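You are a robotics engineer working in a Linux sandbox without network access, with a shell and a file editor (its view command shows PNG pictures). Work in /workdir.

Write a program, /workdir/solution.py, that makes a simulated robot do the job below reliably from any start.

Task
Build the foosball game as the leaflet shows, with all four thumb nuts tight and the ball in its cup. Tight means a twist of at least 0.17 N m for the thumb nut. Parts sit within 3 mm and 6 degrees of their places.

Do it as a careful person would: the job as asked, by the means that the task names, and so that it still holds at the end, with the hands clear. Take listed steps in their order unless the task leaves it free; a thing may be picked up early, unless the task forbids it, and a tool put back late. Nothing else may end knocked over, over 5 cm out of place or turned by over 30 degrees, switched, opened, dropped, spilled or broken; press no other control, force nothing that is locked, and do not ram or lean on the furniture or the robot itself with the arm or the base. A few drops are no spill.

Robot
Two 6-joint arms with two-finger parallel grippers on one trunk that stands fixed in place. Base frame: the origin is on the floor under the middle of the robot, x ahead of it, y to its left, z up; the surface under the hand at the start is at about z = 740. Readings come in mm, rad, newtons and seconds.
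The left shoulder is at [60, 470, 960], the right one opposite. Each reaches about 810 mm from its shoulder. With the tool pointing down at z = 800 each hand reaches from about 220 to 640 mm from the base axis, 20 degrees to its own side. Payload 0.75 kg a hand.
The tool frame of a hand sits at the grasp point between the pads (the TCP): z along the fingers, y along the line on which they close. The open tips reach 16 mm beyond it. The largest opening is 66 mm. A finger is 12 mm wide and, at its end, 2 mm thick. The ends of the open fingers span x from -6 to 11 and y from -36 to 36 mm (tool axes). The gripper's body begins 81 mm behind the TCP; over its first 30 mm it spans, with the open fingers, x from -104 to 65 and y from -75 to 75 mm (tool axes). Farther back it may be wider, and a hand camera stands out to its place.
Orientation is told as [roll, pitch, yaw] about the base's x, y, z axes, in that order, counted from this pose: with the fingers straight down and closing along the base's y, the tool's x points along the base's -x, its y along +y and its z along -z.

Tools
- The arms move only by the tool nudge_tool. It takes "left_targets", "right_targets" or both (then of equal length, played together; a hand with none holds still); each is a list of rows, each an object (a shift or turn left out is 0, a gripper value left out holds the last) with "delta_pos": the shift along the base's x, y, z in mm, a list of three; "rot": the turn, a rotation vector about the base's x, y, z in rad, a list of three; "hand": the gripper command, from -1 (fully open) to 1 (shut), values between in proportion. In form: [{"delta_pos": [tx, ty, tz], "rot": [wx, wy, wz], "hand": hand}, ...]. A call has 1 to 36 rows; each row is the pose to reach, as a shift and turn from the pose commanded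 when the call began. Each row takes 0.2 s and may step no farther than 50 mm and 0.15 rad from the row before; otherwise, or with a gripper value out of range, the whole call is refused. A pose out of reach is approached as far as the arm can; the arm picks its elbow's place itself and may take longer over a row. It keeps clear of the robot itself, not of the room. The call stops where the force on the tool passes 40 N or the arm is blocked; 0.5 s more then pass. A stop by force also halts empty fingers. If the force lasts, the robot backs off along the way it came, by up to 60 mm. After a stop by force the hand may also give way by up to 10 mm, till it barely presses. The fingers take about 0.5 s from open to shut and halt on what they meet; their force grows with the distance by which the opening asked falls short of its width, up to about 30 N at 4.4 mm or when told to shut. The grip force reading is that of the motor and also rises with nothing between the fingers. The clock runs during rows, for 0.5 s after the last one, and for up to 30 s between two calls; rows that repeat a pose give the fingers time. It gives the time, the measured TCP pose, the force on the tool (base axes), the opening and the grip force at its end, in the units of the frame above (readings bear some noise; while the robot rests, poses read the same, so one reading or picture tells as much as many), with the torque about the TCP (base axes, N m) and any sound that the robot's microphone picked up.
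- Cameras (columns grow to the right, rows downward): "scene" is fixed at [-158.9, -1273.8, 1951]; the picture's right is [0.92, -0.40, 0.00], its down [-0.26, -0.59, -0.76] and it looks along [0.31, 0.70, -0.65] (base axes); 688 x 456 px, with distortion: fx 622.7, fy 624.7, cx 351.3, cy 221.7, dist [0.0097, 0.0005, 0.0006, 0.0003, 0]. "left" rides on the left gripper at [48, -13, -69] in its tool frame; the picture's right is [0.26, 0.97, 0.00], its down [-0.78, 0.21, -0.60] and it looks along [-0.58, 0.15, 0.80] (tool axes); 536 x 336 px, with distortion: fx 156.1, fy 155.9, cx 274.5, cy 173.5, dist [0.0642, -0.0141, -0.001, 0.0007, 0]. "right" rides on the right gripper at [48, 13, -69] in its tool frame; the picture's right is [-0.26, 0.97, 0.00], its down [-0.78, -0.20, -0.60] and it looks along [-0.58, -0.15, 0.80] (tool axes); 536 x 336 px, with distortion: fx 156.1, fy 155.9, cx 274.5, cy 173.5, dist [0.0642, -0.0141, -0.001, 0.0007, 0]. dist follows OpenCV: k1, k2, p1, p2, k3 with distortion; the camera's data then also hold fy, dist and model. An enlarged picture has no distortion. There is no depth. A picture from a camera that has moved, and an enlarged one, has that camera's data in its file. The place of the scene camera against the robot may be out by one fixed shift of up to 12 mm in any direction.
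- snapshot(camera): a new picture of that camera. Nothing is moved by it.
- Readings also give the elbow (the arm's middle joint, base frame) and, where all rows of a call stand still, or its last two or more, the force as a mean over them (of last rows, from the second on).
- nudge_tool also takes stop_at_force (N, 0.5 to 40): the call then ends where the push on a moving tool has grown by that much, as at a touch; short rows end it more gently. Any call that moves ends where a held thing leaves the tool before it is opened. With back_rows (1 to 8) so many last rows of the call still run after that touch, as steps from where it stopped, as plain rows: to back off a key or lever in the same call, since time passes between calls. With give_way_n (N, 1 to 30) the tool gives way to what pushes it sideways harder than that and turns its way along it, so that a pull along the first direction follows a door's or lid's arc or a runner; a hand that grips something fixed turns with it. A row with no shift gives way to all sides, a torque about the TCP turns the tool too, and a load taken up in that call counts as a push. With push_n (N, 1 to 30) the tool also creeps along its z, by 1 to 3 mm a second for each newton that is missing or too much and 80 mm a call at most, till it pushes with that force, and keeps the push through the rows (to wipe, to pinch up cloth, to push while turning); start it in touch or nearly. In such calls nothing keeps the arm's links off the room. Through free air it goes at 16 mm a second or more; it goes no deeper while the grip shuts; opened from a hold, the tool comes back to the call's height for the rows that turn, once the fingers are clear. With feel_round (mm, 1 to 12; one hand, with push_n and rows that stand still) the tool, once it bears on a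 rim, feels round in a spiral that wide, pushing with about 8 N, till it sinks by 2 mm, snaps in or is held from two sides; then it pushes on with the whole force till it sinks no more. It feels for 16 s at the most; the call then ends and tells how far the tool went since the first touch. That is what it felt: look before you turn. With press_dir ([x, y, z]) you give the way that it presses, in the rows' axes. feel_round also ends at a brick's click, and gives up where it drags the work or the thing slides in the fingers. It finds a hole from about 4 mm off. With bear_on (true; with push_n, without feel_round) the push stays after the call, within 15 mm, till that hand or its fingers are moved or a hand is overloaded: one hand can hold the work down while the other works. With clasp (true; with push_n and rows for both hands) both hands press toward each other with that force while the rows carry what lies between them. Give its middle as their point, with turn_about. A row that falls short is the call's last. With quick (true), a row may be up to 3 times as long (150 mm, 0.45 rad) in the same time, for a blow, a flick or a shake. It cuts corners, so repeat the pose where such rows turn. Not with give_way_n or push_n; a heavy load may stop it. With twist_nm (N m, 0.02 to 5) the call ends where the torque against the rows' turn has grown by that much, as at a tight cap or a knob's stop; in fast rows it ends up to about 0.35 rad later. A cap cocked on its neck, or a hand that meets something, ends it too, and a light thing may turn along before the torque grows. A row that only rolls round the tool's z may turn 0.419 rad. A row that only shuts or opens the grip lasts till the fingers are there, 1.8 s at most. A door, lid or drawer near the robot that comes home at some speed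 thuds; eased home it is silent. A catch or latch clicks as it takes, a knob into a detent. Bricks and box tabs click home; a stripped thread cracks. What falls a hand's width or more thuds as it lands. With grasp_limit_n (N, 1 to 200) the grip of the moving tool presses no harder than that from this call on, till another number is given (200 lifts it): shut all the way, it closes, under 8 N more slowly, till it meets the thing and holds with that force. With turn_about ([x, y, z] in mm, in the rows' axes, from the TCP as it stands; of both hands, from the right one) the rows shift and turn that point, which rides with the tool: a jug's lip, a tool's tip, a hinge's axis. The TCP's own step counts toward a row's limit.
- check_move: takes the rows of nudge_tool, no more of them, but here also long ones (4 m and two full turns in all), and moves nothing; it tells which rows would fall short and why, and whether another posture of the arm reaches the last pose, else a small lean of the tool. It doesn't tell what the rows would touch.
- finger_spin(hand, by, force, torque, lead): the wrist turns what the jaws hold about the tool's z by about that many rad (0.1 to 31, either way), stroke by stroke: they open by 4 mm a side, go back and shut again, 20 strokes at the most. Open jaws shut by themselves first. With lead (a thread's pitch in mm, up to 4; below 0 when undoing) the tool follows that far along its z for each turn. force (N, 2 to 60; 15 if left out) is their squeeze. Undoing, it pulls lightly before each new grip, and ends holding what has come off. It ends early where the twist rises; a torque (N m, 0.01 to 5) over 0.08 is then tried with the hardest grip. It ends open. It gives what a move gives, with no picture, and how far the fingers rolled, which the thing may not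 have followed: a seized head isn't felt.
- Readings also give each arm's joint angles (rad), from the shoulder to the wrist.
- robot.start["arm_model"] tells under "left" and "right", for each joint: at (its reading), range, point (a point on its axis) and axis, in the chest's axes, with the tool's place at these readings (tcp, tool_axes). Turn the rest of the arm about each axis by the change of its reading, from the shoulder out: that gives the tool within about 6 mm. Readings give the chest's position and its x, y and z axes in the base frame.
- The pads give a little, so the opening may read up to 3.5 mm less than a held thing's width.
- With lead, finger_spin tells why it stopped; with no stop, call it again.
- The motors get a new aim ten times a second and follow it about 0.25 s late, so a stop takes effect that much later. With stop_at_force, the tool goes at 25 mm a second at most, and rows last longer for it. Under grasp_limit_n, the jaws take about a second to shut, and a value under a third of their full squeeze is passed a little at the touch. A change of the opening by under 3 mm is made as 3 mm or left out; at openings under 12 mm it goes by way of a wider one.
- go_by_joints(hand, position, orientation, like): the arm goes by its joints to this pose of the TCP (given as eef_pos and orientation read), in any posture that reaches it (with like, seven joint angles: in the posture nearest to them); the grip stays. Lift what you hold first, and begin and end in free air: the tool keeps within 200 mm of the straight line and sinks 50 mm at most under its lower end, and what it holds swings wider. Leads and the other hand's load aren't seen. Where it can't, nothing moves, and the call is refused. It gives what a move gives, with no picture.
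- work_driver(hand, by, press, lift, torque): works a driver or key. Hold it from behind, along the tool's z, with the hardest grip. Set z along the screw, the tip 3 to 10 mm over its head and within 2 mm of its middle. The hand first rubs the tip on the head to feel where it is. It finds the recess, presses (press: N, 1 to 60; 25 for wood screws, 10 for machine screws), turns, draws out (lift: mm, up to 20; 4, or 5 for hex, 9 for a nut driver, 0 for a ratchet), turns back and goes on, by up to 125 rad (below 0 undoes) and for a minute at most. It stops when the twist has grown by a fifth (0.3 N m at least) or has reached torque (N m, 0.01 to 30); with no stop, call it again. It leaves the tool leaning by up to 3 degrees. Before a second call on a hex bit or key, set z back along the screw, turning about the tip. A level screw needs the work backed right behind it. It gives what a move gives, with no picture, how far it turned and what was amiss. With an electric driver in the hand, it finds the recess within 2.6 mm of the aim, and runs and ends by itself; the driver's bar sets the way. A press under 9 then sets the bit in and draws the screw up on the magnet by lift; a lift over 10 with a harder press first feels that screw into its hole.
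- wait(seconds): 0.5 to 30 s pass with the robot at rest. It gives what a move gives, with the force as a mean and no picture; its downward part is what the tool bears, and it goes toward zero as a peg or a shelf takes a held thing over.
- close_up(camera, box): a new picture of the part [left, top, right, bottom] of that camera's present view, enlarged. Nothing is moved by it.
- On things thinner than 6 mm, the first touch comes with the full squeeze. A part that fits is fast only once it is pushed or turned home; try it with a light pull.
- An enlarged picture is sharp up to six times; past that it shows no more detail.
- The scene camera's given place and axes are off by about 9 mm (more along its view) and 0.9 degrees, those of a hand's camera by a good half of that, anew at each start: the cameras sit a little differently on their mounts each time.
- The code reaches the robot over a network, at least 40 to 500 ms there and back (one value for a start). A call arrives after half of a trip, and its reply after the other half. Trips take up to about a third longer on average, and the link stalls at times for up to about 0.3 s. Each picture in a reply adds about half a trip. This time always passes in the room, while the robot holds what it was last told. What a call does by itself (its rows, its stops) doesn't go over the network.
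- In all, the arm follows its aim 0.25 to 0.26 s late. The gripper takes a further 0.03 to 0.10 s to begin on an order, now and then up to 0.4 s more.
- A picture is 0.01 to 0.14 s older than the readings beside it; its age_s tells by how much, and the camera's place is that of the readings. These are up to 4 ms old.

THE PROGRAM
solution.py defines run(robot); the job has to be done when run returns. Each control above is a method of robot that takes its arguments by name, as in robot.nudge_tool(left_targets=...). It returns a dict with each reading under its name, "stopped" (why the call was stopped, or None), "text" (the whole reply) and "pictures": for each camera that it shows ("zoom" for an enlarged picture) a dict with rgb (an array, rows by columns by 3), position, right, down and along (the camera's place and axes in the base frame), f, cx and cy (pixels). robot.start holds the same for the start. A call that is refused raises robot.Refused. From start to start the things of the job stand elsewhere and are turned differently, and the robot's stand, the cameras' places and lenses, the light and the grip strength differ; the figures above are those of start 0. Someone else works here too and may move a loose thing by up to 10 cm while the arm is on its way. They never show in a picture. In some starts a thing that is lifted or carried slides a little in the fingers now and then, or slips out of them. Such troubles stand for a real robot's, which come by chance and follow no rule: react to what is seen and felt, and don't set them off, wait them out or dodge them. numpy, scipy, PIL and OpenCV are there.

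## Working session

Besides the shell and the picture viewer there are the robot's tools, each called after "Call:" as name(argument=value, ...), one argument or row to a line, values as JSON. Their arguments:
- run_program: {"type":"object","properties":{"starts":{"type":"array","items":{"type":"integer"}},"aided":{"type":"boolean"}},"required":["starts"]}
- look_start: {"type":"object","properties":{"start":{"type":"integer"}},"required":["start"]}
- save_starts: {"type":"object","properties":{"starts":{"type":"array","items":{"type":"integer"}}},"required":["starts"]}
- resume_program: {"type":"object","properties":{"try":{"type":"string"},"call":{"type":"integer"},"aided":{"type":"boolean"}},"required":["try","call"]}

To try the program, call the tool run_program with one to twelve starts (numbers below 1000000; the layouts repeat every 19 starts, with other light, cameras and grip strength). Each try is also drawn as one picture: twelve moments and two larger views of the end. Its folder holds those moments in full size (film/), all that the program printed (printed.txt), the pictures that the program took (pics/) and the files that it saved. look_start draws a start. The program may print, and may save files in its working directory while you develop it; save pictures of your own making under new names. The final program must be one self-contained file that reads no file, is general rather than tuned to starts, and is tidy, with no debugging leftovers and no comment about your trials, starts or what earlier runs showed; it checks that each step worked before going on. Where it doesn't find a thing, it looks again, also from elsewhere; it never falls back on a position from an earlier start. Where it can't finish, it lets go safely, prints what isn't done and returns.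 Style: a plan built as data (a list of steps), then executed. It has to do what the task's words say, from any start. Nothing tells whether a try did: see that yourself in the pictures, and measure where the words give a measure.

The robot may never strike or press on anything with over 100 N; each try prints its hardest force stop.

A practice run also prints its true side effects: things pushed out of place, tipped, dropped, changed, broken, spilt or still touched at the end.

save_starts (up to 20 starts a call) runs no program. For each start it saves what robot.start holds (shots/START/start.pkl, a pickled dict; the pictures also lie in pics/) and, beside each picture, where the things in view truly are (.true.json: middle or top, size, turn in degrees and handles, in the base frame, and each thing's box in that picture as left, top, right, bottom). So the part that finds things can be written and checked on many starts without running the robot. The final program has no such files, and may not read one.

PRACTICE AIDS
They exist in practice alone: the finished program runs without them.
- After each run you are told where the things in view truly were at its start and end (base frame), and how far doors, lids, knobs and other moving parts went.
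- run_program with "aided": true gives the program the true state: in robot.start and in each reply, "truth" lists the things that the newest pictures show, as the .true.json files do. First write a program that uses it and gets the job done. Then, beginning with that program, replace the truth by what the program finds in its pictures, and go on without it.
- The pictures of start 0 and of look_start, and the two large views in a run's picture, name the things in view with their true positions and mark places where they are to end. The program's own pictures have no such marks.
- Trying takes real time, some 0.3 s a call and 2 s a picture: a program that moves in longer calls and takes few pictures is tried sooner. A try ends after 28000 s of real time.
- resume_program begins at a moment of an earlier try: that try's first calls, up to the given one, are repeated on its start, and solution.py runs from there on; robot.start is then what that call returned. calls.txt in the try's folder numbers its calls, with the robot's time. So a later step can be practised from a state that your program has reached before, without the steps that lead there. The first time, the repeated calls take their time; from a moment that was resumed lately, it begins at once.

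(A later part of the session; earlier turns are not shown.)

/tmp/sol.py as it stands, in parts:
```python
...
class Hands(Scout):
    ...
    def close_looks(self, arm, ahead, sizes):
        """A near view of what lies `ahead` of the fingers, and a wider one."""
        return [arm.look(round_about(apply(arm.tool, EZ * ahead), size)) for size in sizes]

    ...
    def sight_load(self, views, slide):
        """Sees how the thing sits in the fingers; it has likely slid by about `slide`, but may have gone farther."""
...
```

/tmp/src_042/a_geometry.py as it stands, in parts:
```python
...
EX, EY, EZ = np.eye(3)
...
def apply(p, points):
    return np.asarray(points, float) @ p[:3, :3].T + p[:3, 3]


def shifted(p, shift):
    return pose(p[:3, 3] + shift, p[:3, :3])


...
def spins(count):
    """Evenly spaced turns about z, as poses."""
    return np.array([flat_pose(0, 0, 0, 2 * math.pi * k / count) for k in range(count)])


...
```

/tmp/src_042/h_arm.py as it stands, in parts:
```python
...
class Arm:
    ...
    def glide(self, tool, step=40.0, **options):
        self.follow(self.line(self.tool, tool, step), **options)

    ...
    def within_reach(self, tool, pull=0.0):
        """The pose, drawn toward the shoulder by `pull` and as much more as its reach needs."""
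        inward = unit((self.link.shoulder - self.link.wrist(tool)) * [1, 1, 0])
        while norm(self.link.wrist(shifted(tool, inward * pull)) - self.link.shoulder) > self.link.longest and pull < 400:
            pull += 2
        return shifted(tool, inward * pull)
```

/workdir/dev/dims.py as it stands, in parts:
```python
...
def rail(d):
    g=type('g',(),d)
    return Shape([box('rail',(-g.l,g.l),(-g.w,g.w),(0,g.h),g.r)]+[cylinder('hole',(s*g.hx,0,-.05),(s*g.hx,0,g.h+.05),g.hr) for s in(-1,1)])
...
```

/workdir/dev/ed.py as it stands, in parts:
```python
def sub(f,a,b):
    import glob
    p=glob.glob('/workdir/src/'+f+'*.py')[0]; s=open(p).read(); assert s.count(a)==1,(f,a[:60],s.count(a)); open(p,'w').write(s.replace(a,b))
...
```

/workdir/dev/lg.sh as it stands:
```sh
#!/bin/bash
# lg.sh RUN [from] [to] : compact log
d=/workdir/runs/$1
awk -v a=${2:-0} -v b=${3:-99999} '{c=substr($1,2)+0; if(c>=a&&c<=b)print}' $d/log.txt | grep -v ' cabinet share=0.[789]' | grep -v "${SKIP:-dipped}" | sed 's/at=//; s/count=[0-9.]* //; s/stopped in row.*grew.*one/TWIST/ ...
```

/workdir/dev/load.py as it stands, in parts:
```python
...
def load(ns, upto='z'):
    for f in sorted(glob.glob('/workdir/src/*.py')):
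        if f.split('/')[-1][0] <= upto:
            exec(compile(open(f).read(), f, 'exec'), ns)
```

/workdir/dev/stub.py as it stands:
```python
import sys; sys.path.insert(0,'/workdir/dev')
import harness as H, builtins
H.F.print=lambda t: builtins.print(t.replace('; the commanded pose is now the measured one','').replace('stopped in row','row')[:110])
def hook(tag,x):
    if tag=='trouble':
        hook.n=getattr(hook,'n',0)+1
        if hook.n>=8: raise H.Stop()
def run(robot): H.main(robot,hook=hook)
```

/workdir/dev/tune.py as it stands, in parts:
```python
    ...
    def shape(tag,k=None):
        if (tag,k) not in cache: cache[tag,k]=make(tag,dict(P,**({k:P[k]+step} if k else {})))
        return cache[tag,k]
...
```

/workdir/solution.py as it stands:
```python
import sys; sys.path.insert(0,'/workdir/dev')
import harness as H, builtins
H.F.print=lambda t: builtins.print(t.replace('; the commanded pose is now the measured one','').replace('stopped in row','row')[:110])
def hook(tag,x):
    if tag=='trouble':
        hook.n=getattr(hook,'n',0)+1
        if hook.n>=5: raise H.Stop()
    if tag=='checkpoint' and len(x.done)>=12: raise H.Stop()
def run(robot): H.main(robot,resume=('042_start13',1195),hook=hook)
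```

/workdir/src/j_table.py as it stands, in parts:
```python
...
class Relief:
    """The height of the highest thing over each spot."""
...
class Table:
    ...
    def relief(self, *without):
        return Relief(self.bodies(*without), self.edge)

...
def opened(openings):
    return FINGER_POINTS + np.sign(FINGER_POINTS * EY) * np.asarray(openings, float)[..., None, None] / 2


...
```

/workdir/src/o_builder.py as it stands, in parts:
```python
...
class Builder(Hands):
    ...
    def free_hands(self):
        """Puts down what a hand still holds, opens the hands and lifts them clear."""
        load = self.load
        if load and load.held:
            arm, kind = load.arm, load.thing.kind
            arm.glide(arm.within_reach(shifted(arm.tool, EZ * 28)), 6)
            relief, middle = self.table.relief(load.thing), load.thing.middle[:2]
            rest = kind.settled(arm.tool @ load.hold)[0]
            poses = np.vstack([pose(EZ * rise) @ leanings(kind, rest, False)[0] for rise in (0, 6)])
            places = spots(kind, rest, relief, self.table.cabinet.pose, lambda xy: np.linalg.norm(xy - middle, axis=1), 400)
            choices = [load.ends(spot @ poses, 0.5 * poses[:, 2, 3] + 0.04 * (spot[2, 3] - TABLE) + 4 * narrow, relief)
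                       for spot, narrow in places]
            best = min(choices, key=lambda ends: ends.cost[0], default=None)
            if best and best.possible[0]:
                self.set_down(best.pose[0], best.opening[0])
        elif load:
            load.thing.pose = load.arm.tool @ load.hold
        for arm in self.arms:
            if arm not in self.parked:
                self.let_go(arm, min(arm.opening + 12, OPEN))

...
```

```bash
cd /workdir; SKIP='dipped|hauled|reviewed|tile|nook|stroke|wring|nut height' W=165 dev/lg.sh 047_start13 | tail -n +6 | head -120; grep -n "force" runs/047_start13/printed.txt runs/047_start13/calls.txt | cut -c1-250 | head
```

```text
c1206 t2068 #3 tile 
c1209 t2076 #4 tile 
c1212 t2078 #5 tile 
c1215 t2081 #6 tile 
c1217 t2084 #7 tile 
c1217 t2084 found ball q=0.82 pose=(409.6,-496.4,747.6|-8 t0)
c1217 t2084 found blue score bar q=0.81 pose=(565.1,-410.0,749.0|88 t5)
c1217 t2084 found red score bar q=0.81 pose=(518.8,-408.2,747.7|89 t4)
c1219 t2095 #8 tile 
c1222 t2099 #9 tile 
c1225 t2102 #10 tile 
c1227 t2106 #11 tile 
c1229 t2110 #12 tile 
c1232 t2118 #13 tile 
c1235 t2122 #14 tile 
c1238 t2126 #15 tile 
c1240 t2129 #16 tile 
c1242 t2136 #17 tile 
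c1244 t2147 #18 nook 
c1246 t2153 #19 nook 
c1248 t2157 #20 nook 
c1250 t2159 #21 nook 
c1252 t2164 #22 nook 
c1254 t2170 #23 nook 
c1257 t2180 #24 nook 
c1259 t2185 #25 nook 
c1259 t2185 found thumb nut q=0.76 pose=(453.6,64.6,754.8|-70 t2)
c1263 t2216 #26 kept thumb nut q=0.60 (453.5,65.8,756.6|-70 t5)
c1263 t2216 #27 refound thumb nut q=0.63 (453.5,65.8,756.6|-70 t5)
c1263 t2216 series total=42.19 series=[[5, 210, 1], [4, 270, 2]]
c1269 t2228 dipped miss=[-0.22 -0.08 0.16 1.06 0.44 -1.03] joints=[ 0.16 0.02 0.18 -0.09 -0.42 0.04] side=[1, 1, 1, 1, -1, 1] bias=[ 0.06 -0.47 0.47 -0.16 -0.01 -0.1
c1269 t2228 close in miss=[-0.14 -1.15 1.02]
c1271 t2231 pin opening=4.90
c1272 t2232 hauled miss=[-0.01 -0.31 0.47 6.32 3.39 0.06] strain=[-1.66 0. 0. 0. 0. 0. ] opening=4.90
c1273 t2233 hauled miss=[ 0.23 -0.15 0.93 6.85 6.39 -0.2 ] strain=[-1.99 -0.07 0.13 -0.12 0.04 -0.07] opening=4.90
c1274 t2235 hauled miss=[ 0.25 0.03 0.41 1.41 3.15 -0.06] strain=[-2.45 -0.07 0.12 -0.25 0.02 -0.04] opening=4.90
c1274 t2235 pull pin=5 shift=[-12.99 -7.5 0. ] gone=[-11.58 -4.35 -0.06] opening=4.90 to=(362.8,-38.1,740.0|-75 t0)
c1275 t2235 #29 cabinet s=0.62 (356.3,-49.4,739.9|-72 t0)
c1275 t2235 series total=36.50 series=[[5, 330, 1]]
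c1276 t2238 hauled miss=[ 0.48 1.13 -2.14 -17.21 -8.12 -0.38] strain=[0.5 0. 0. 0. 0. 0. ] opening=4.90
c1277 t2239 hauled miss=[-0.04 0.37 -0.92 -9.55 -6.77 -0.54] strain=[ 1.39 0.01 -0.06 0.3 -0.43 -0.21] opening=4.90
c1278 t2240 hauled miss=[-0.31 0.19 -1.03 -7.02 -6.34 -0.27] strain=[ 1.95 -0.01 -0.07 0.46 -0.49 -0.13] opening=4.90
c1279 t2241 hauled miss=[-0.31 0.19 -1.03 -7.02 -6.24 -0.27] strain=[ 2.39 -0.04 -0.06 0.63 -0.42 -0.24] opening=4.90
c1280 t2243 hauled miss=[-0.29 0.13 -0.91 -7.02 -6.13 -0.28] strain=[ 2.83 -0.05 -0.06 0.81 -0.35 -0.34] opening=4.90
c1280 t2243 pull pin=5 shift=[12.99 -7.5 0. ] gone=[ 5.97 -13.63 -0.35] opening=4.90 to=(359.4,-63.1,740.0|-73 t0)
c1281 t2243 #30 cabinet s=0.57 (367.2,-50.9,740.0|-76 t0)
c1281 t2243 series total=36.06 series=[[5, 240, 1]]
c1282 t2246 hauled miss=[ 0.53 0.28 0.55 4.1 5.8 -0.12] strain=[-1.54 0. 0. 0. 0. 0. ] opening=4.90
c1283 t2247 hauled miss=[ 0.44 0.2 0.21 2.99 4.33 -0.28] strain=[-1.88 -0.02 0.03 -0.06 -0.27 -0.06] opening=4.90
c1284 t2248 hauled miss=[ 0.28 0.1 0.1 3.11 3.54 -0.09] strain=[-2.12 -0.04 0.04 -0.12 -0.47 -0.18] opening=4.90
c1284 t2248 pull pin=5 shift=[ -7.5 -12.99 0. ] gone=[-4.39 -9.45 0.07] opening=4.90 to=(364.7,-60.5,740.0|-76 t0)
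c1285 t2248 series total=35.85 series=[]
c1290 t2258 reviewed goal s=0.90 shows=True
c1290 t2258 reviewed goal s=0.94 shows=True
c1290 t2258 reviewed red keeper rod s=0.75 shows=True
c1290 t2258 reviewed red forward rod s=0.80 shows=True
c1290 t2258 reviewed blue forward rod s=0.86 shows=True
c1290 t2258 reviewed blue keeper rod s=0.76 shows=True
c1290 t2258 reviewed rail s=0.82 shows=True
c1290 t2258 reviewed rail s=0.87 shows=True
c1294 t2264 #33 kept thumb nut q=0.65 (454.2,65.7,756.2|-71 t2)
c1294 t2264 #34 refound thumb nut q=0.68 (454.2,65.7,756.2|-71 t2)
c1294 t2264 leg arm=left cost=17.48 last=False start=(457.2,69.0,760.0|50 t34) end=(459.6,270.7,769.5|104 t42)
c1298 t2283 #35 thumb nut s=0.74 weakest=0.73 (454.3,66.6,756.6|-72 t1)
c1301 t2289 dipped miss=[-0.06 0.2 -0.01 -0.62 0.53 -2.08] joints=[ 0.06 0.16 0.17 -0.17 -0.09 0.22] side=[-1, 1, 1, -1, -1, 1] bias=[-0.08 -0.37 0.24 -0.34 0.28 -0.
c1301 t2289 close in miss=[ 1.15 -0.83 1.72]
c1303 t2292 shut opening=23.00 miss=[-0.04 0.03 0.23 1.52 2.07 1.3 ]
c1306 t2294 #36 thumb nut s=0.70 weakest=0.70 (453.9,68.0,784.2|48 t1)
c1307 t2297 reply stopped=stopped in row 6 (left hand): the force on the tool passed its limit at 40 N (the readings are from after the stop); the commanded pose is 
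c1307 t2297 trouble text=the left arm was stopped: stopped in row 6 (left hand): the force on the tool passed its limit at 40 N (the readings are from after the stop
c1309 t2301 reply stopped=stopped in row 4 (left hand): the force on the tool passed its limit at 40 N (the readings are from after the stop); the commanded pose is 
c1309 t2301 trouble text=the left arm was stopped: stopped in row 4 (left hand): the force on the tool passed its limit at 40 N (the readings are from after the stop
c1313 t2306 #37 thumb nut s=0.44 weakest=0.46 (479.7,69.5,788.6|73 t3)
c1313 t2306 #38 thumb nut s=0.51 weakest=0.52 (479.3,67.9,787.4|74 t8)
c1315 t2311 dipped miss=[-0.44 -0.22 -0.23 -0.53 -2.78 4.24] joints=[-0.2 -0.35 -0.04 -0.29 0.1 0.15] side=[1, 1, -1, -1, -1, 1] bias=[ 0.01 -0.33 0.19 -0.06 -0.2 -0
c1324 t2326 #39 cabinet s=0.52 (379.2,-62.4,740.2|-81 t0)
c1324 t2326 series total=19.23 series=[[1, 120, 2]]
c1330 t2338 dipped miss=[ 0.46 -0.06 -0.16 0.92 0.3 -0.49] joints=[-0.03 0.45 -0.81 0.37 0.66 0.02] side=[1, 1, 1, 1, -1, 1] bias=[ 0.38 -0.61 1.72 -0.45 -1.19 0.19]
c1330 t2338 close in miss=[-0.35 -0.97 0.49]
c1332 t2341 pin opening=5.40
c1333 t2343 hauled miss=[-0.32 -0.36 0.29 0.72 -3.02 0.15] strain=[0.32 0. 0. 0. 0. 0. ] opening=5.40
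c1334 t2344 hauled miss=[-0.41 -0.26 0.15 -1.02 -2.45 0.29] strain=[ 0.41 -0.12 0.23 -0.05 0.13 0.21] opening=5.40
c1335 t2345 hauled miss=[-0.18 0.19 -0.47 -1.83 -1.95 0.28] strain=[ 0.51 -0.05 0.1 -0.02 0.41 0.36] opening=5.40
c1336 t2346 hauled miss=[-0.11 -0.1 -0.19 -2.07 -2.18 0.45] strain=[ 0.58 -0.08 0.17 0.12 0.36 0.19] opening=5.10
c1336 t2346 pull pin=1 shift=[-15. 25.98 0. ] gone=[-17.07 23.81 0.45] opening=5.10 to=(370.3,-43.9,740.0|-76 t0)
c1337 t2346 series total=14.10 series=[]
c1342 t2356 reviewed goal s=0.86 shows=True
c1342 t2356 reviewed goal s=0.90 shows=True
c1342 t2356 reviewed red keeper rod s=0.77 shows=True
c1342 t2356 reviewed red forward rod s=0.80 shows=True
c1342 t2356 reviewed blue forward rod s=0.85 shows=True
c1342 t2356 reviewed blue keeper rod s=0.79 shows=True
c1342 t2356 reviewed rail s=0.84 shows=True
c1342 t2356 reviewed rail s=0.87 shows=True
c1346 t2363 #43 kept thumb nut q=0.69 (482.2,63.3,756.1|73 t4)
c1346 t2363 #44 refound thumb nut q=0.72 (482.2,63.3,756.1|73 t4)
c1346 t2363 leg arm=left cost=19.03 last=False start=(484.7,67.4,759.9|59 t39) end=(452.6,256.7,769.5|105 t42)
c1350 t2381 #45 thumb nut s=0.70 weakest=0.70 (481.5,62.8,756.2|77 t1)
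c1353 t2387 dipped miss=[-0.44 -0.3 0.65 2.93 1.08 1.72] joints=[ 0.3 -0.33 0.42 -0.42 -0.58 0.21] side=[-1, 1, -1, -1, -1, 1] bias=[ 0.41 -0.19 0.58 -0.16 -0.53 0.1
c1353 t2387 close in miss=[ 0.76 2.26 -2.79]
c1354 t2389 dipped miss=[-0.1 0 0.04 1.72 0.4 0.15] joints=[ 0.15 0.27 -0.56 -0.02 0.26 -0.05] side=[-1, 1, -1, -1, -1, 1] bias=[ 0.2 0.04 0.29 0.13 -0.12 -0.03]
c1354 t2389 close in miss=[ 0.81 1.33 -0.83]
c1356 t2392 shut opening=23.00 miss=[-0.29 -0.26 -0.2 1.46 -0.54 -0.7 ]
c1359 t2394 #46 thumb nut s=0.52 weakest=0.53 (481.8,65.8,782.1|61 t3)
c1359 t2394 #47 thumb nut s=0.52 weakest=0.52 (481.8,65.9,782.1|61 t3)
c1362 t2401 #48 thumb nut s=0.76 weakest=0.76 (449.8,259.1,785.5|105 t79)
c1364 t2405 dipped miss=[-0.35 0.1 -0.02 -0.85 -1.82 1.37] joints=[-0.12 -0.23 0.02 -0.33 0.02 0.1 ] side=[1, 1, -1, 1, -1, -1] bias=[ 0.2 0.31 -0.11 0.38 0.01 -0.16
c1372 t2416 #49 kept thumb nut q=0.80 (448.9,253.6,760.0|108 t89)
c1372 t2416 #50 refound thumb nut q=0.84 (448.9,253.6,760.1|103 t89)
c1372 t2416 leg arm=left cost=5.71 last=False start=(444.7,268.6,767.0|-74 t19) end=(452.0,259.1,770.2|90 t24)
c1376 t2455 #51 thumb nut s=0.78 weakest=0.77 (449.5,254.0,759.0|96 t89)
c1379 t2461 dipped miss=[ 0.21 -0.08 0.04 0.73 0.25 -0.15] joints=[-0.04 0.06 -0.14 0.45 -0.05 -0.43] side=[-1, 1, -1, -1, -1, 1] bias=[ 0.79 0.4 0.19 -1.29 -0.1 1.8
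c1379 t2461 close in miss=[-0.14 -0.81 0.13]
c1381 t2464 shut opening=21.30 miss=[ 0.22 -0.09 0.06 1.24 0.07 -0.64]
c1384 t2466 #52 thumb nut s=0.72 weakest=0.69 (451.5,253.6,790.7|-63 t85)
c1387 t2473 #53 thumb nut s=0.77 weakest=0.74 (449.6,266.2,776.4|90 t46)
c1389 t2478 dipped miss=[-0.4 0.13 -0.02 -0.83 2.01 -0.77] joints=[ 0.4 -0.04 0.41 -0.79 -0.08 1.07] side=[1, 1, 1, -1, -1, 1] bias=[ 0.55 0.3 0.16 -0.32 -0.3 0.58]
c1397 t2490 #54 kept thumb nut q=0.63 (453.6,277.8,751.2|99 t51)
c1397 t2490 #55 refound thumb nut q=0.92 (453.5,269.4,748.0|13 t1)
c1397 t2490 leg arm=left cost=0.18 last=True start=(451.6,269.7,766.9|-2 t8) end=(428.3,42.0,858.7|60 t9)
runs/047_start13/printed.txt:1:nut at the red end, plain side: the left arm was stopped: row 6 (left hand): the force on the tool passed its 
runs/047_start13/printed.txt:2:nut at the red end, plain side: the left arm was stopped: row 4 (left hand): the force on the tool passed its 
```

```bash
cd /workdir; python3 - <<'E'
exec(open('/workdir/dev/ed.py').read())
sub('n_','''        arm.glide(arm.within_reach(shifted(arm.tool, EZ * 28)), 6)
        self.sight_load(self.close_looks(arm, 12, (35, 160)), 3.0)
''','''        self.lift()
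        self.sight_load(self.close_looks(arm, 12, (35, 160)), 3.0)

    def lift(self):
        """Lifts the held thing a little, and draws it out from under a rod or rail."""
        arm, thing, table = self.load.arm, self.load.thing, self.table
        bulk = apply(arm.tool, np.vstack([opened(arm.opening), apply(self.load.hold, thing.kind.skin)])) + EZ * 10
        if thing.kind.shape.reach < 70 and Relief([other.body for other in table.seated.values()]).gap(bulk, 2) < 0:
            shifts = np.array([spin[:3, 0] * distance for distance in range(6, 66, 6) for spin in spins(12)])
            for shift in shifts[table.relief(thing).gap(bulk + shifts[:, None], 4) > 0][:1]:
                arm.glide(arm.within_reach(shifted(arm.tool, 1.2 * shift + EZ * 10)), 6)
        arm.glide(arm.within_reach(shifted(arm.tool, EZ * 28)), 6)
''')
sub('o_','''            arm.glide(arm.within_reach(shifted(arm.tool, EZ * 28)), 6)
            relief, middle''','''            self.lift()
            relief, middle''')
E
grep -n "def spins" -A4 src/a_geometry.py; cat src/h_arm.py | sed -n 1,269p
```

```text
117:def spins(count):
118-    """Evenly spaced turns about z, as poses."""
119-    return np.array([flat_pose(0, 0, 0, 2 * math.pi * k / count) for k in range(count)])
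120-
121-


# ---------------------------------------------------------------- an arm with its camera

OPEN = 66.0
MIRROR = np.diag([1.0, -1.0, 1.0, 1.0])
DEAD_BAND = np.array([0.12, 0.15, 0.13, 0.17, 0.22, 0.16]) * DEG
DROOP, DRAG = 1.5 * DEG, 0.9 * DEG
ROW_SHIFT, ROW_TURN, CALL_ROWS = 48.0, 0.145, 36
DIP, BASE_GIVE = 7.0, 14.0
WORKING_POSTURE = np.array([0.0, -0.5, 1.0, 0.0, 1.1, 0.0])
ERROR_SIZES = np.r_[[0.3 * DEG] * 3, [1.5] * 3, [2 * DEG] * 6, [1.0 * DEG] * 3, [0.8 * DEG] * 3, [6.0, 6.0, 9.0]]


class Trouble(Exception):
    """Something did not go as planned; the step may be tried again."""


class Arm:
    """Moves one hand in true coordinates.

    The readings are off by `errors`: a twist of the base, six joint offsets, the give of
    three joints under weight, and a twist of the camera on its mount.
    """

    def __init__(self, robot, side):
        self.robot, self.side, self.sign = robot, side, 1 if side == "left" else -1
        self.link = Linkage(robot.start["arm_model"][side], robot.start["chest position"])
        self.lens = {key: value for key, value in robot.start["pictures"][side].items() if key != "rgb"}
        self.blank = View(robot.start["pictures"][side])
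        self.errors, self.error_doubt = np.zeros(len(ERROR_SIZES)), np.diag(ERROR_SIZES ** 2)
        self.slack, self.bias, self.tint = np.zeros(6), np.zeros(6), np.zeros(3)
        self.note(robot.start)
        self.aim = self.halt()
        self.given_mount = inverse(self.link.tool(self.read)) @ self.blank.pose

    def note(self, reply):
        side = self.side
        tool = pose(reply[f"{side}_eef_pos"], Rotation.from_euler("xyz", reply[f"{side}_orientation"]).as_matrix() @ DOWN)
        self.read = self.link.angles(tool) + self.slack
        self.opening, self.reply, self.just_read = float(reply[f"{side}_opening"]), reply, True
        return reply

    # From readings to true poses and back.

    @property
    def base(self):
        shoulder = pose(self.link.shoulder)
        return moved(shoulder, self.errors[:6]) @ inverse(shoulder)

    @property
    def mount(self):
        return moved(self.given_mount, self.errors[15:])

    def offsets(self, read):
        give = np.zeros(6)
        give[[1, 2, 4]] = self.errors[12:15] * self.link.sag(read)[[1, 2, 4]]
        return self.errors[6:12] + give

    def tool_at(self, read):
        return self.base @ self.link.tool(read + self.offsets(read))

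    @property
    def tool(self):
        return self.tool_at(self.read)

    def reading_for(self, tool):
        angles = self.link.angles(inverse(self.base) @ tool)
        return angles - self.offsets(angles - self.errors[6:12])

    def levers(self, read, point):
        """The twist that each error gives to something at this point that rides on the camera."""
        tool, axes, points = self.link.chain(read + self.offsets(read))
        base, tool = self.base, self.base @ tool

        def hinges(directions, through):
            return np.vstack([directions.T, np.cross(directions, point - through).T])

        def slides(directions):
            return np.vstack([np.zeros((3, 3)), directions.T])

        joints = hinges(axes @ base[:3, :3].T, apply(base, points))
        return np.hstack([hinges(np.eye(3), self.link.shoulder), slides(np.eye(3)), joints,
                          (joints * self.link.sag(read))[:, [1, 2, 4]],
                          hinges(tool[:3, :3].T, (tool @ self.mount)[:3, 3]), slides(tool[:3, :3].T)])

    def doubt(self, point):
        """How far off something at this point may appear in the camera."""
        levers = self.levers(self.read, point)
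        return levers @ self.error_doubt @ levers.T + spread(0.3, 1.2, about=self.tool[:3, 3] - point)

    # Pictures.

    def fingers(self, shape=FINGER_SHADOW):
        return [(shape, flip @ pose(EY * self.opening / 2)) for flip in (np.eye(4), MIRROR)]

    def look(self, points=None):
        """A view from the hand's camera, enlarged on these points."""
        if points is None:
            picture = self.robot.snapshot(camera=self.side)["pictures"][self.side]
        else:
            picture = self.robot.close_up(camera=self.side, box=self.frame(points))["pictures"]["zoom"]
        view = View(picture)
        read = self.link.angles(view.pose @ inverse(self.given_mount))
        if self.just_read:
            self.slack = self.slack + read - self.read
        self.read, self.just_read = read, False
        view.read, view.pose, view.tint = read, self.tool @ self.mount, self.tint
        view.fingers = [(shape, inverse(self.mount) @ place) for shape, place in self.fingers()]
        return view

    def frame(self, points):
        """The box of the camera's picture that holds these points."""
        size = self.blank.size
        local = apply(inverse(self.tool @ self.mount), points)
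        flat = np.clip(local[:, :2] / np.maximum(local[:, 2:], 15), -1.8, 1.8)
        squares = np.minimum((flat ** 2).sum(1, keepdims=True), 3)
        k1, k2 = np.asarray(self.lens.get("dist", (0, 0)))[:2]
        pixels = np.clip(flat * (1 + k1 * squares + k2 * squares ** 2) * self.blank.f + self.blank.centre, 0, size)
        low, high = pixels.min(0), pixels.max(0)
        half = size / 2 * np.clip(((high - low + 8) / size).max(), 1 / 6, 0.98)
        middle = np.clip((low + high) / 2, half, size - half)
        return [float(v) for v in (*(middle - half), *(middle + half))]

    # Moves.

    def lead(self, read, way):
        """How far the command has to run ahead of joints that move this way."""
        sag = self.link.sag(read)
        return way * (DEAD_BAND + DRAG * np.abs(sag)) - DROOP * sag + self.bias

    def halt(self):
        """What the robot commands at the start and after a stop: the pose it is in, with its weight made up for."""
        return self.read - DROOP * self.link.sag(self.read)

    def learn(self, miss):
        self.bias = np.clip(self.bias - miss, -3 * DEG, 3 * DEG)

    def follow(self, path, opening=None, free=True, **options):
        """Leads the joints through these readings. In free air, what they miss corrects later commands."""
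        track = np.vstack([self.read, path])
        ways = np.clip((track[1:] - track[np.maximum(np.arange(len(path)) - 2, 0)]) / (0.04 * DEG), -1, 1)
        self.command([read + self.lead(read, way) for read, way in zip(path, ways)], opening, **options)
        if free:
            self.learn(np.where(np.abs(ways[-1]) == 1, 0.4, 0) * (self.read - path[-1]))

    def rows(self, before, after):
        """Aims from one to another, in steps that are short enough for a row each."""
        step = difference(self.link.tool(after), self.link.tool(before))
        count = math.ceil(max(norm(step[:3]) / ROW_TURN, norm(step[3:]) / ROW_SHIFT))
        if count <= 1:
            return [after]
        marks = np.linspace(before, after, count + 1)
        return [row for pair in zip(marks, marks[1:]) for row in self.rows(*pair)]

    def nudge(self, targets, **options):
        try:
            return self.note(self.robot.nudge_tool(**{f"{self.side}_targets": targets}, **options))
        except self.robot.Refused as refusal:
            raise Trouble(f"a move of the {self.side} arm was refused: {refusal}") from refusal

    def command(self, aims, opening=None, **options):
        rows = [row for pair in zip([self.aim] + aims, aims) for row in self.rows(*pair)]
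        for first in range(0, len(rows), CALL_ROWS):
            chunk, origin = rows[first:first + CALL_ROWS], self.link.tool(self.aim)
            steps = [difference(self.link.tool(aim), origin) for aim in chunk]
            targets = [{"delta_pos": step[3:].tolist(), "rot": step[:3].tolist()} for step in steps]
            if opening is not None:
                targets[0]["hand"] = float(np.clip(1 - 2 * opening / OPEN, -1, 1))
            reply = self.nudge(targets, **options)
            self.aim = chunk[-1].copy()
            if reply["stopped"]:
                self.aim = self.halt()
                raise Trouble(f"the {self.side} arm was stopped: {reply['stopped']}")

    def line(self, start, end, step=40.0):
        """Readings along a straight line between two tool poses."""
        twist = difference(end, start)
        count = int(max(norm(twist[3:]) / step, norm(twist[:3]) / min(0.13, step * 0.01))) + 1
        return [self.reading_for(moved(start, twist * (k + 1) / count)) for k in range(count)]

    def arc(self, start, end):
        """Readings along the way on which all joints turn evenly between two tool poses."""
        a, b = self.reading_for(start), self.reading_for(end)
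        marks = [self.link.tool(a + (b - a) * share) for share in np.linspace(0, 1, 9)]
        steps = np.array([difference(p, q) for p, q in zip(marks[1:], marks)])
        count = int(8 * max(np.linalg.norm(steps[:, :3], axis=1).max() / 0.135,
                            np.linalg.norm(steps[:, 3:], axis=1).max() / 42)) + 1
        return [a + (b - a) * (k + 1) / count for k in range(count)]

    def glide(self, tool, step=40.0, **options):
        self.follow(self.line(self.tool, tool, step), **options)

    def grip(self, opening, **options):
        self.command([self.aim], opening, **options)

    def sweep(self, tool, **options):
        self.follow(self.arc(self.tool, tool), **options)

    def relax(self):
        """Takes the strain out of the joints, so that the hand won't spring when it lets go."""
        self.command([self.read + self.lead(self.read, 0)])

    def slope(self, tool, way):
        """How the readings change for each mm that the hand goes this way from a pose."""
        return (self.reading_for(tool) - self.reading_for(shifted(tool, -5 * way))) / 5

    def dip(self, tool, way=-EZ):
        """Backs off and comes to a pose along `way`, with every joint from the same side each time.

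        Friction then repeats itself, so what one dip misses corrects the next.
        """
        if norm(tool[:3, 3] - self.tool[:3, 3]) > 40 or turns_from(tool, self.tool) > 20 * DEG:
            raise Trouble(f"the {self.side} hand is not near its aim")
        goal, slope = self.reading_for(tool), self.slope(tool, way)
        side = np.where(slope > -0.01 * DEG, 1.0, -1.0)
        slant = side * np.maximum(np.abs(slope), 0.045 * DEG)
        back = DIP + (self.tool[:3, 3] - tool[:3, 3]) @ way
        stages = [(read, -side * (np.abs(slope) > 0.01 * DEG))
                  for read in self.line(self.tool, shifted(self.tool, -way * back), 8) * int(back > 0)]
        stages += [(goal - slant * DIP, -side)] * 2 + [(goal - slant * left, side) for left in (4.5, 2.5, 0.9, 0)]
        self.command([read + self.lead(read, ways) for read, ways in stages])
        record("dipped", None, miss=difference(self.tool, tool), joints=(self.read - goal) / DEG * [DEG, DEG, DEG, 1, 1, 1], side=side.astype(int).tolist(), bias=self.bias / DEG * [DEG, DEG, DEG, 1, 1, 1])
        miss = norm(self.tool[:3, 3] - tool[:3, 3])
        self.learn(np.interp(miss, (1.5, 4, 7, 20), (0.4, 0.75, 0.75, 0.25)) * (self.read - goal))

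    def sink(self, depth, way=-EZ, step=1.7):
        """Goes on after a dip, or with a negative depth comes back, without looking at the readings."""
        origin = self.link.tool(self.aim)
        way = way @ self.base[:3, :3]
        depths = np.linspace(0, depth, math.ceil(abs(depth) / step) + 1)[1:]
        self.command([self.link.angles(shifted(origin, way * d)) for d in depths])

    def haul(self, tool):
        """Drags something along a line in short stages; each makes up for part of what the joints gave before."""
        path = self.line(self.tool, tool, 9)
        strain = np.zeros(6)
        strain[0] = BASE_GIVE * (path[-1] - self.read)[0] / max(norm((tool - self.tool)[:3, 3]), 5)
        for count, read in enumerate(path + [path[-1]] * 3):
            aim = read + self.lead(read, np.clip((read - self.read) / (0.4 * DEG), -1, 1)) + strain
            self.command([(self.aim + aim) / 2, aim])
            record("hauled", None, miss=difference(self.tool, self.tool_at(read)), strain=strain / DEG * [DEG, DEG, DEG, 1, 1, 1], opening=self.opening)
            strain += 0.45 * (read - self.read)
            if count >= len(path) - 1 and norm((tool - self.tool)[:3, 3]) < 5:
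                break

    def roll(self, angle, step, sink=0.0, **options):
        """Turns the wrist alone, in rows of `step`, while the hand sinks a little."""
        origin, count, targets = self.link.tool(self.aim), math.ceil(abs(angle) / step), []
        for share in np.arange(1, count + 1) / count:
            end = shifted(origin @ flat_pose(0, 0, 0, angle * share), -EZ * sink * share)
            change = difference(end, origin)
            targets.append({"delta_pos": change[3:].tolist(), "rot": change[:3].tolist()})
        reply = self.nudge(targets, **options)
        self.aim = self.halt() if reply["stopped"] else self.link.angles(end)
        return reply

    # Reach.

    def room(self, tools):
        """How well one pose or an array of them can be reached, roughly in mm to spare."""
        return self.link.room(self.link.angles(inverse(self.base) @ tools) - self.offsets(WORKING_POSTURE))

    def within_reach(self, tool, pull=0.0):
        """The pose, drawn toward the shoulder by `pull` and as much more as its reach needs."""
        inward = unit((self.link.shoulder - self.link.wrist(tool)) * [1, 1, 0])
        while norm(self.link.wrist(shifted(tool, inward * pull)) - self.link.shoulder) > self.link.longest and pull < 400:
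            pull += 2
        return shifted(tool, inward * pull)
```

```bash
cd /workdir; rm -rf /tmp/src_048; cp -r src /tmp/src_048; sed -i 's/hook.n>=8/hook.n>=12/' dev/stub.py; cp dev/stub.py solution.py; python3 dev/build.py /tmp/built.py; df -h /workdir | tail -1; du -sh runs
```

```text
unused const PARTS
2962 lines, longest 141
/dev/vda        252G  6.7G   75G   9% /
5.3G	runs
```

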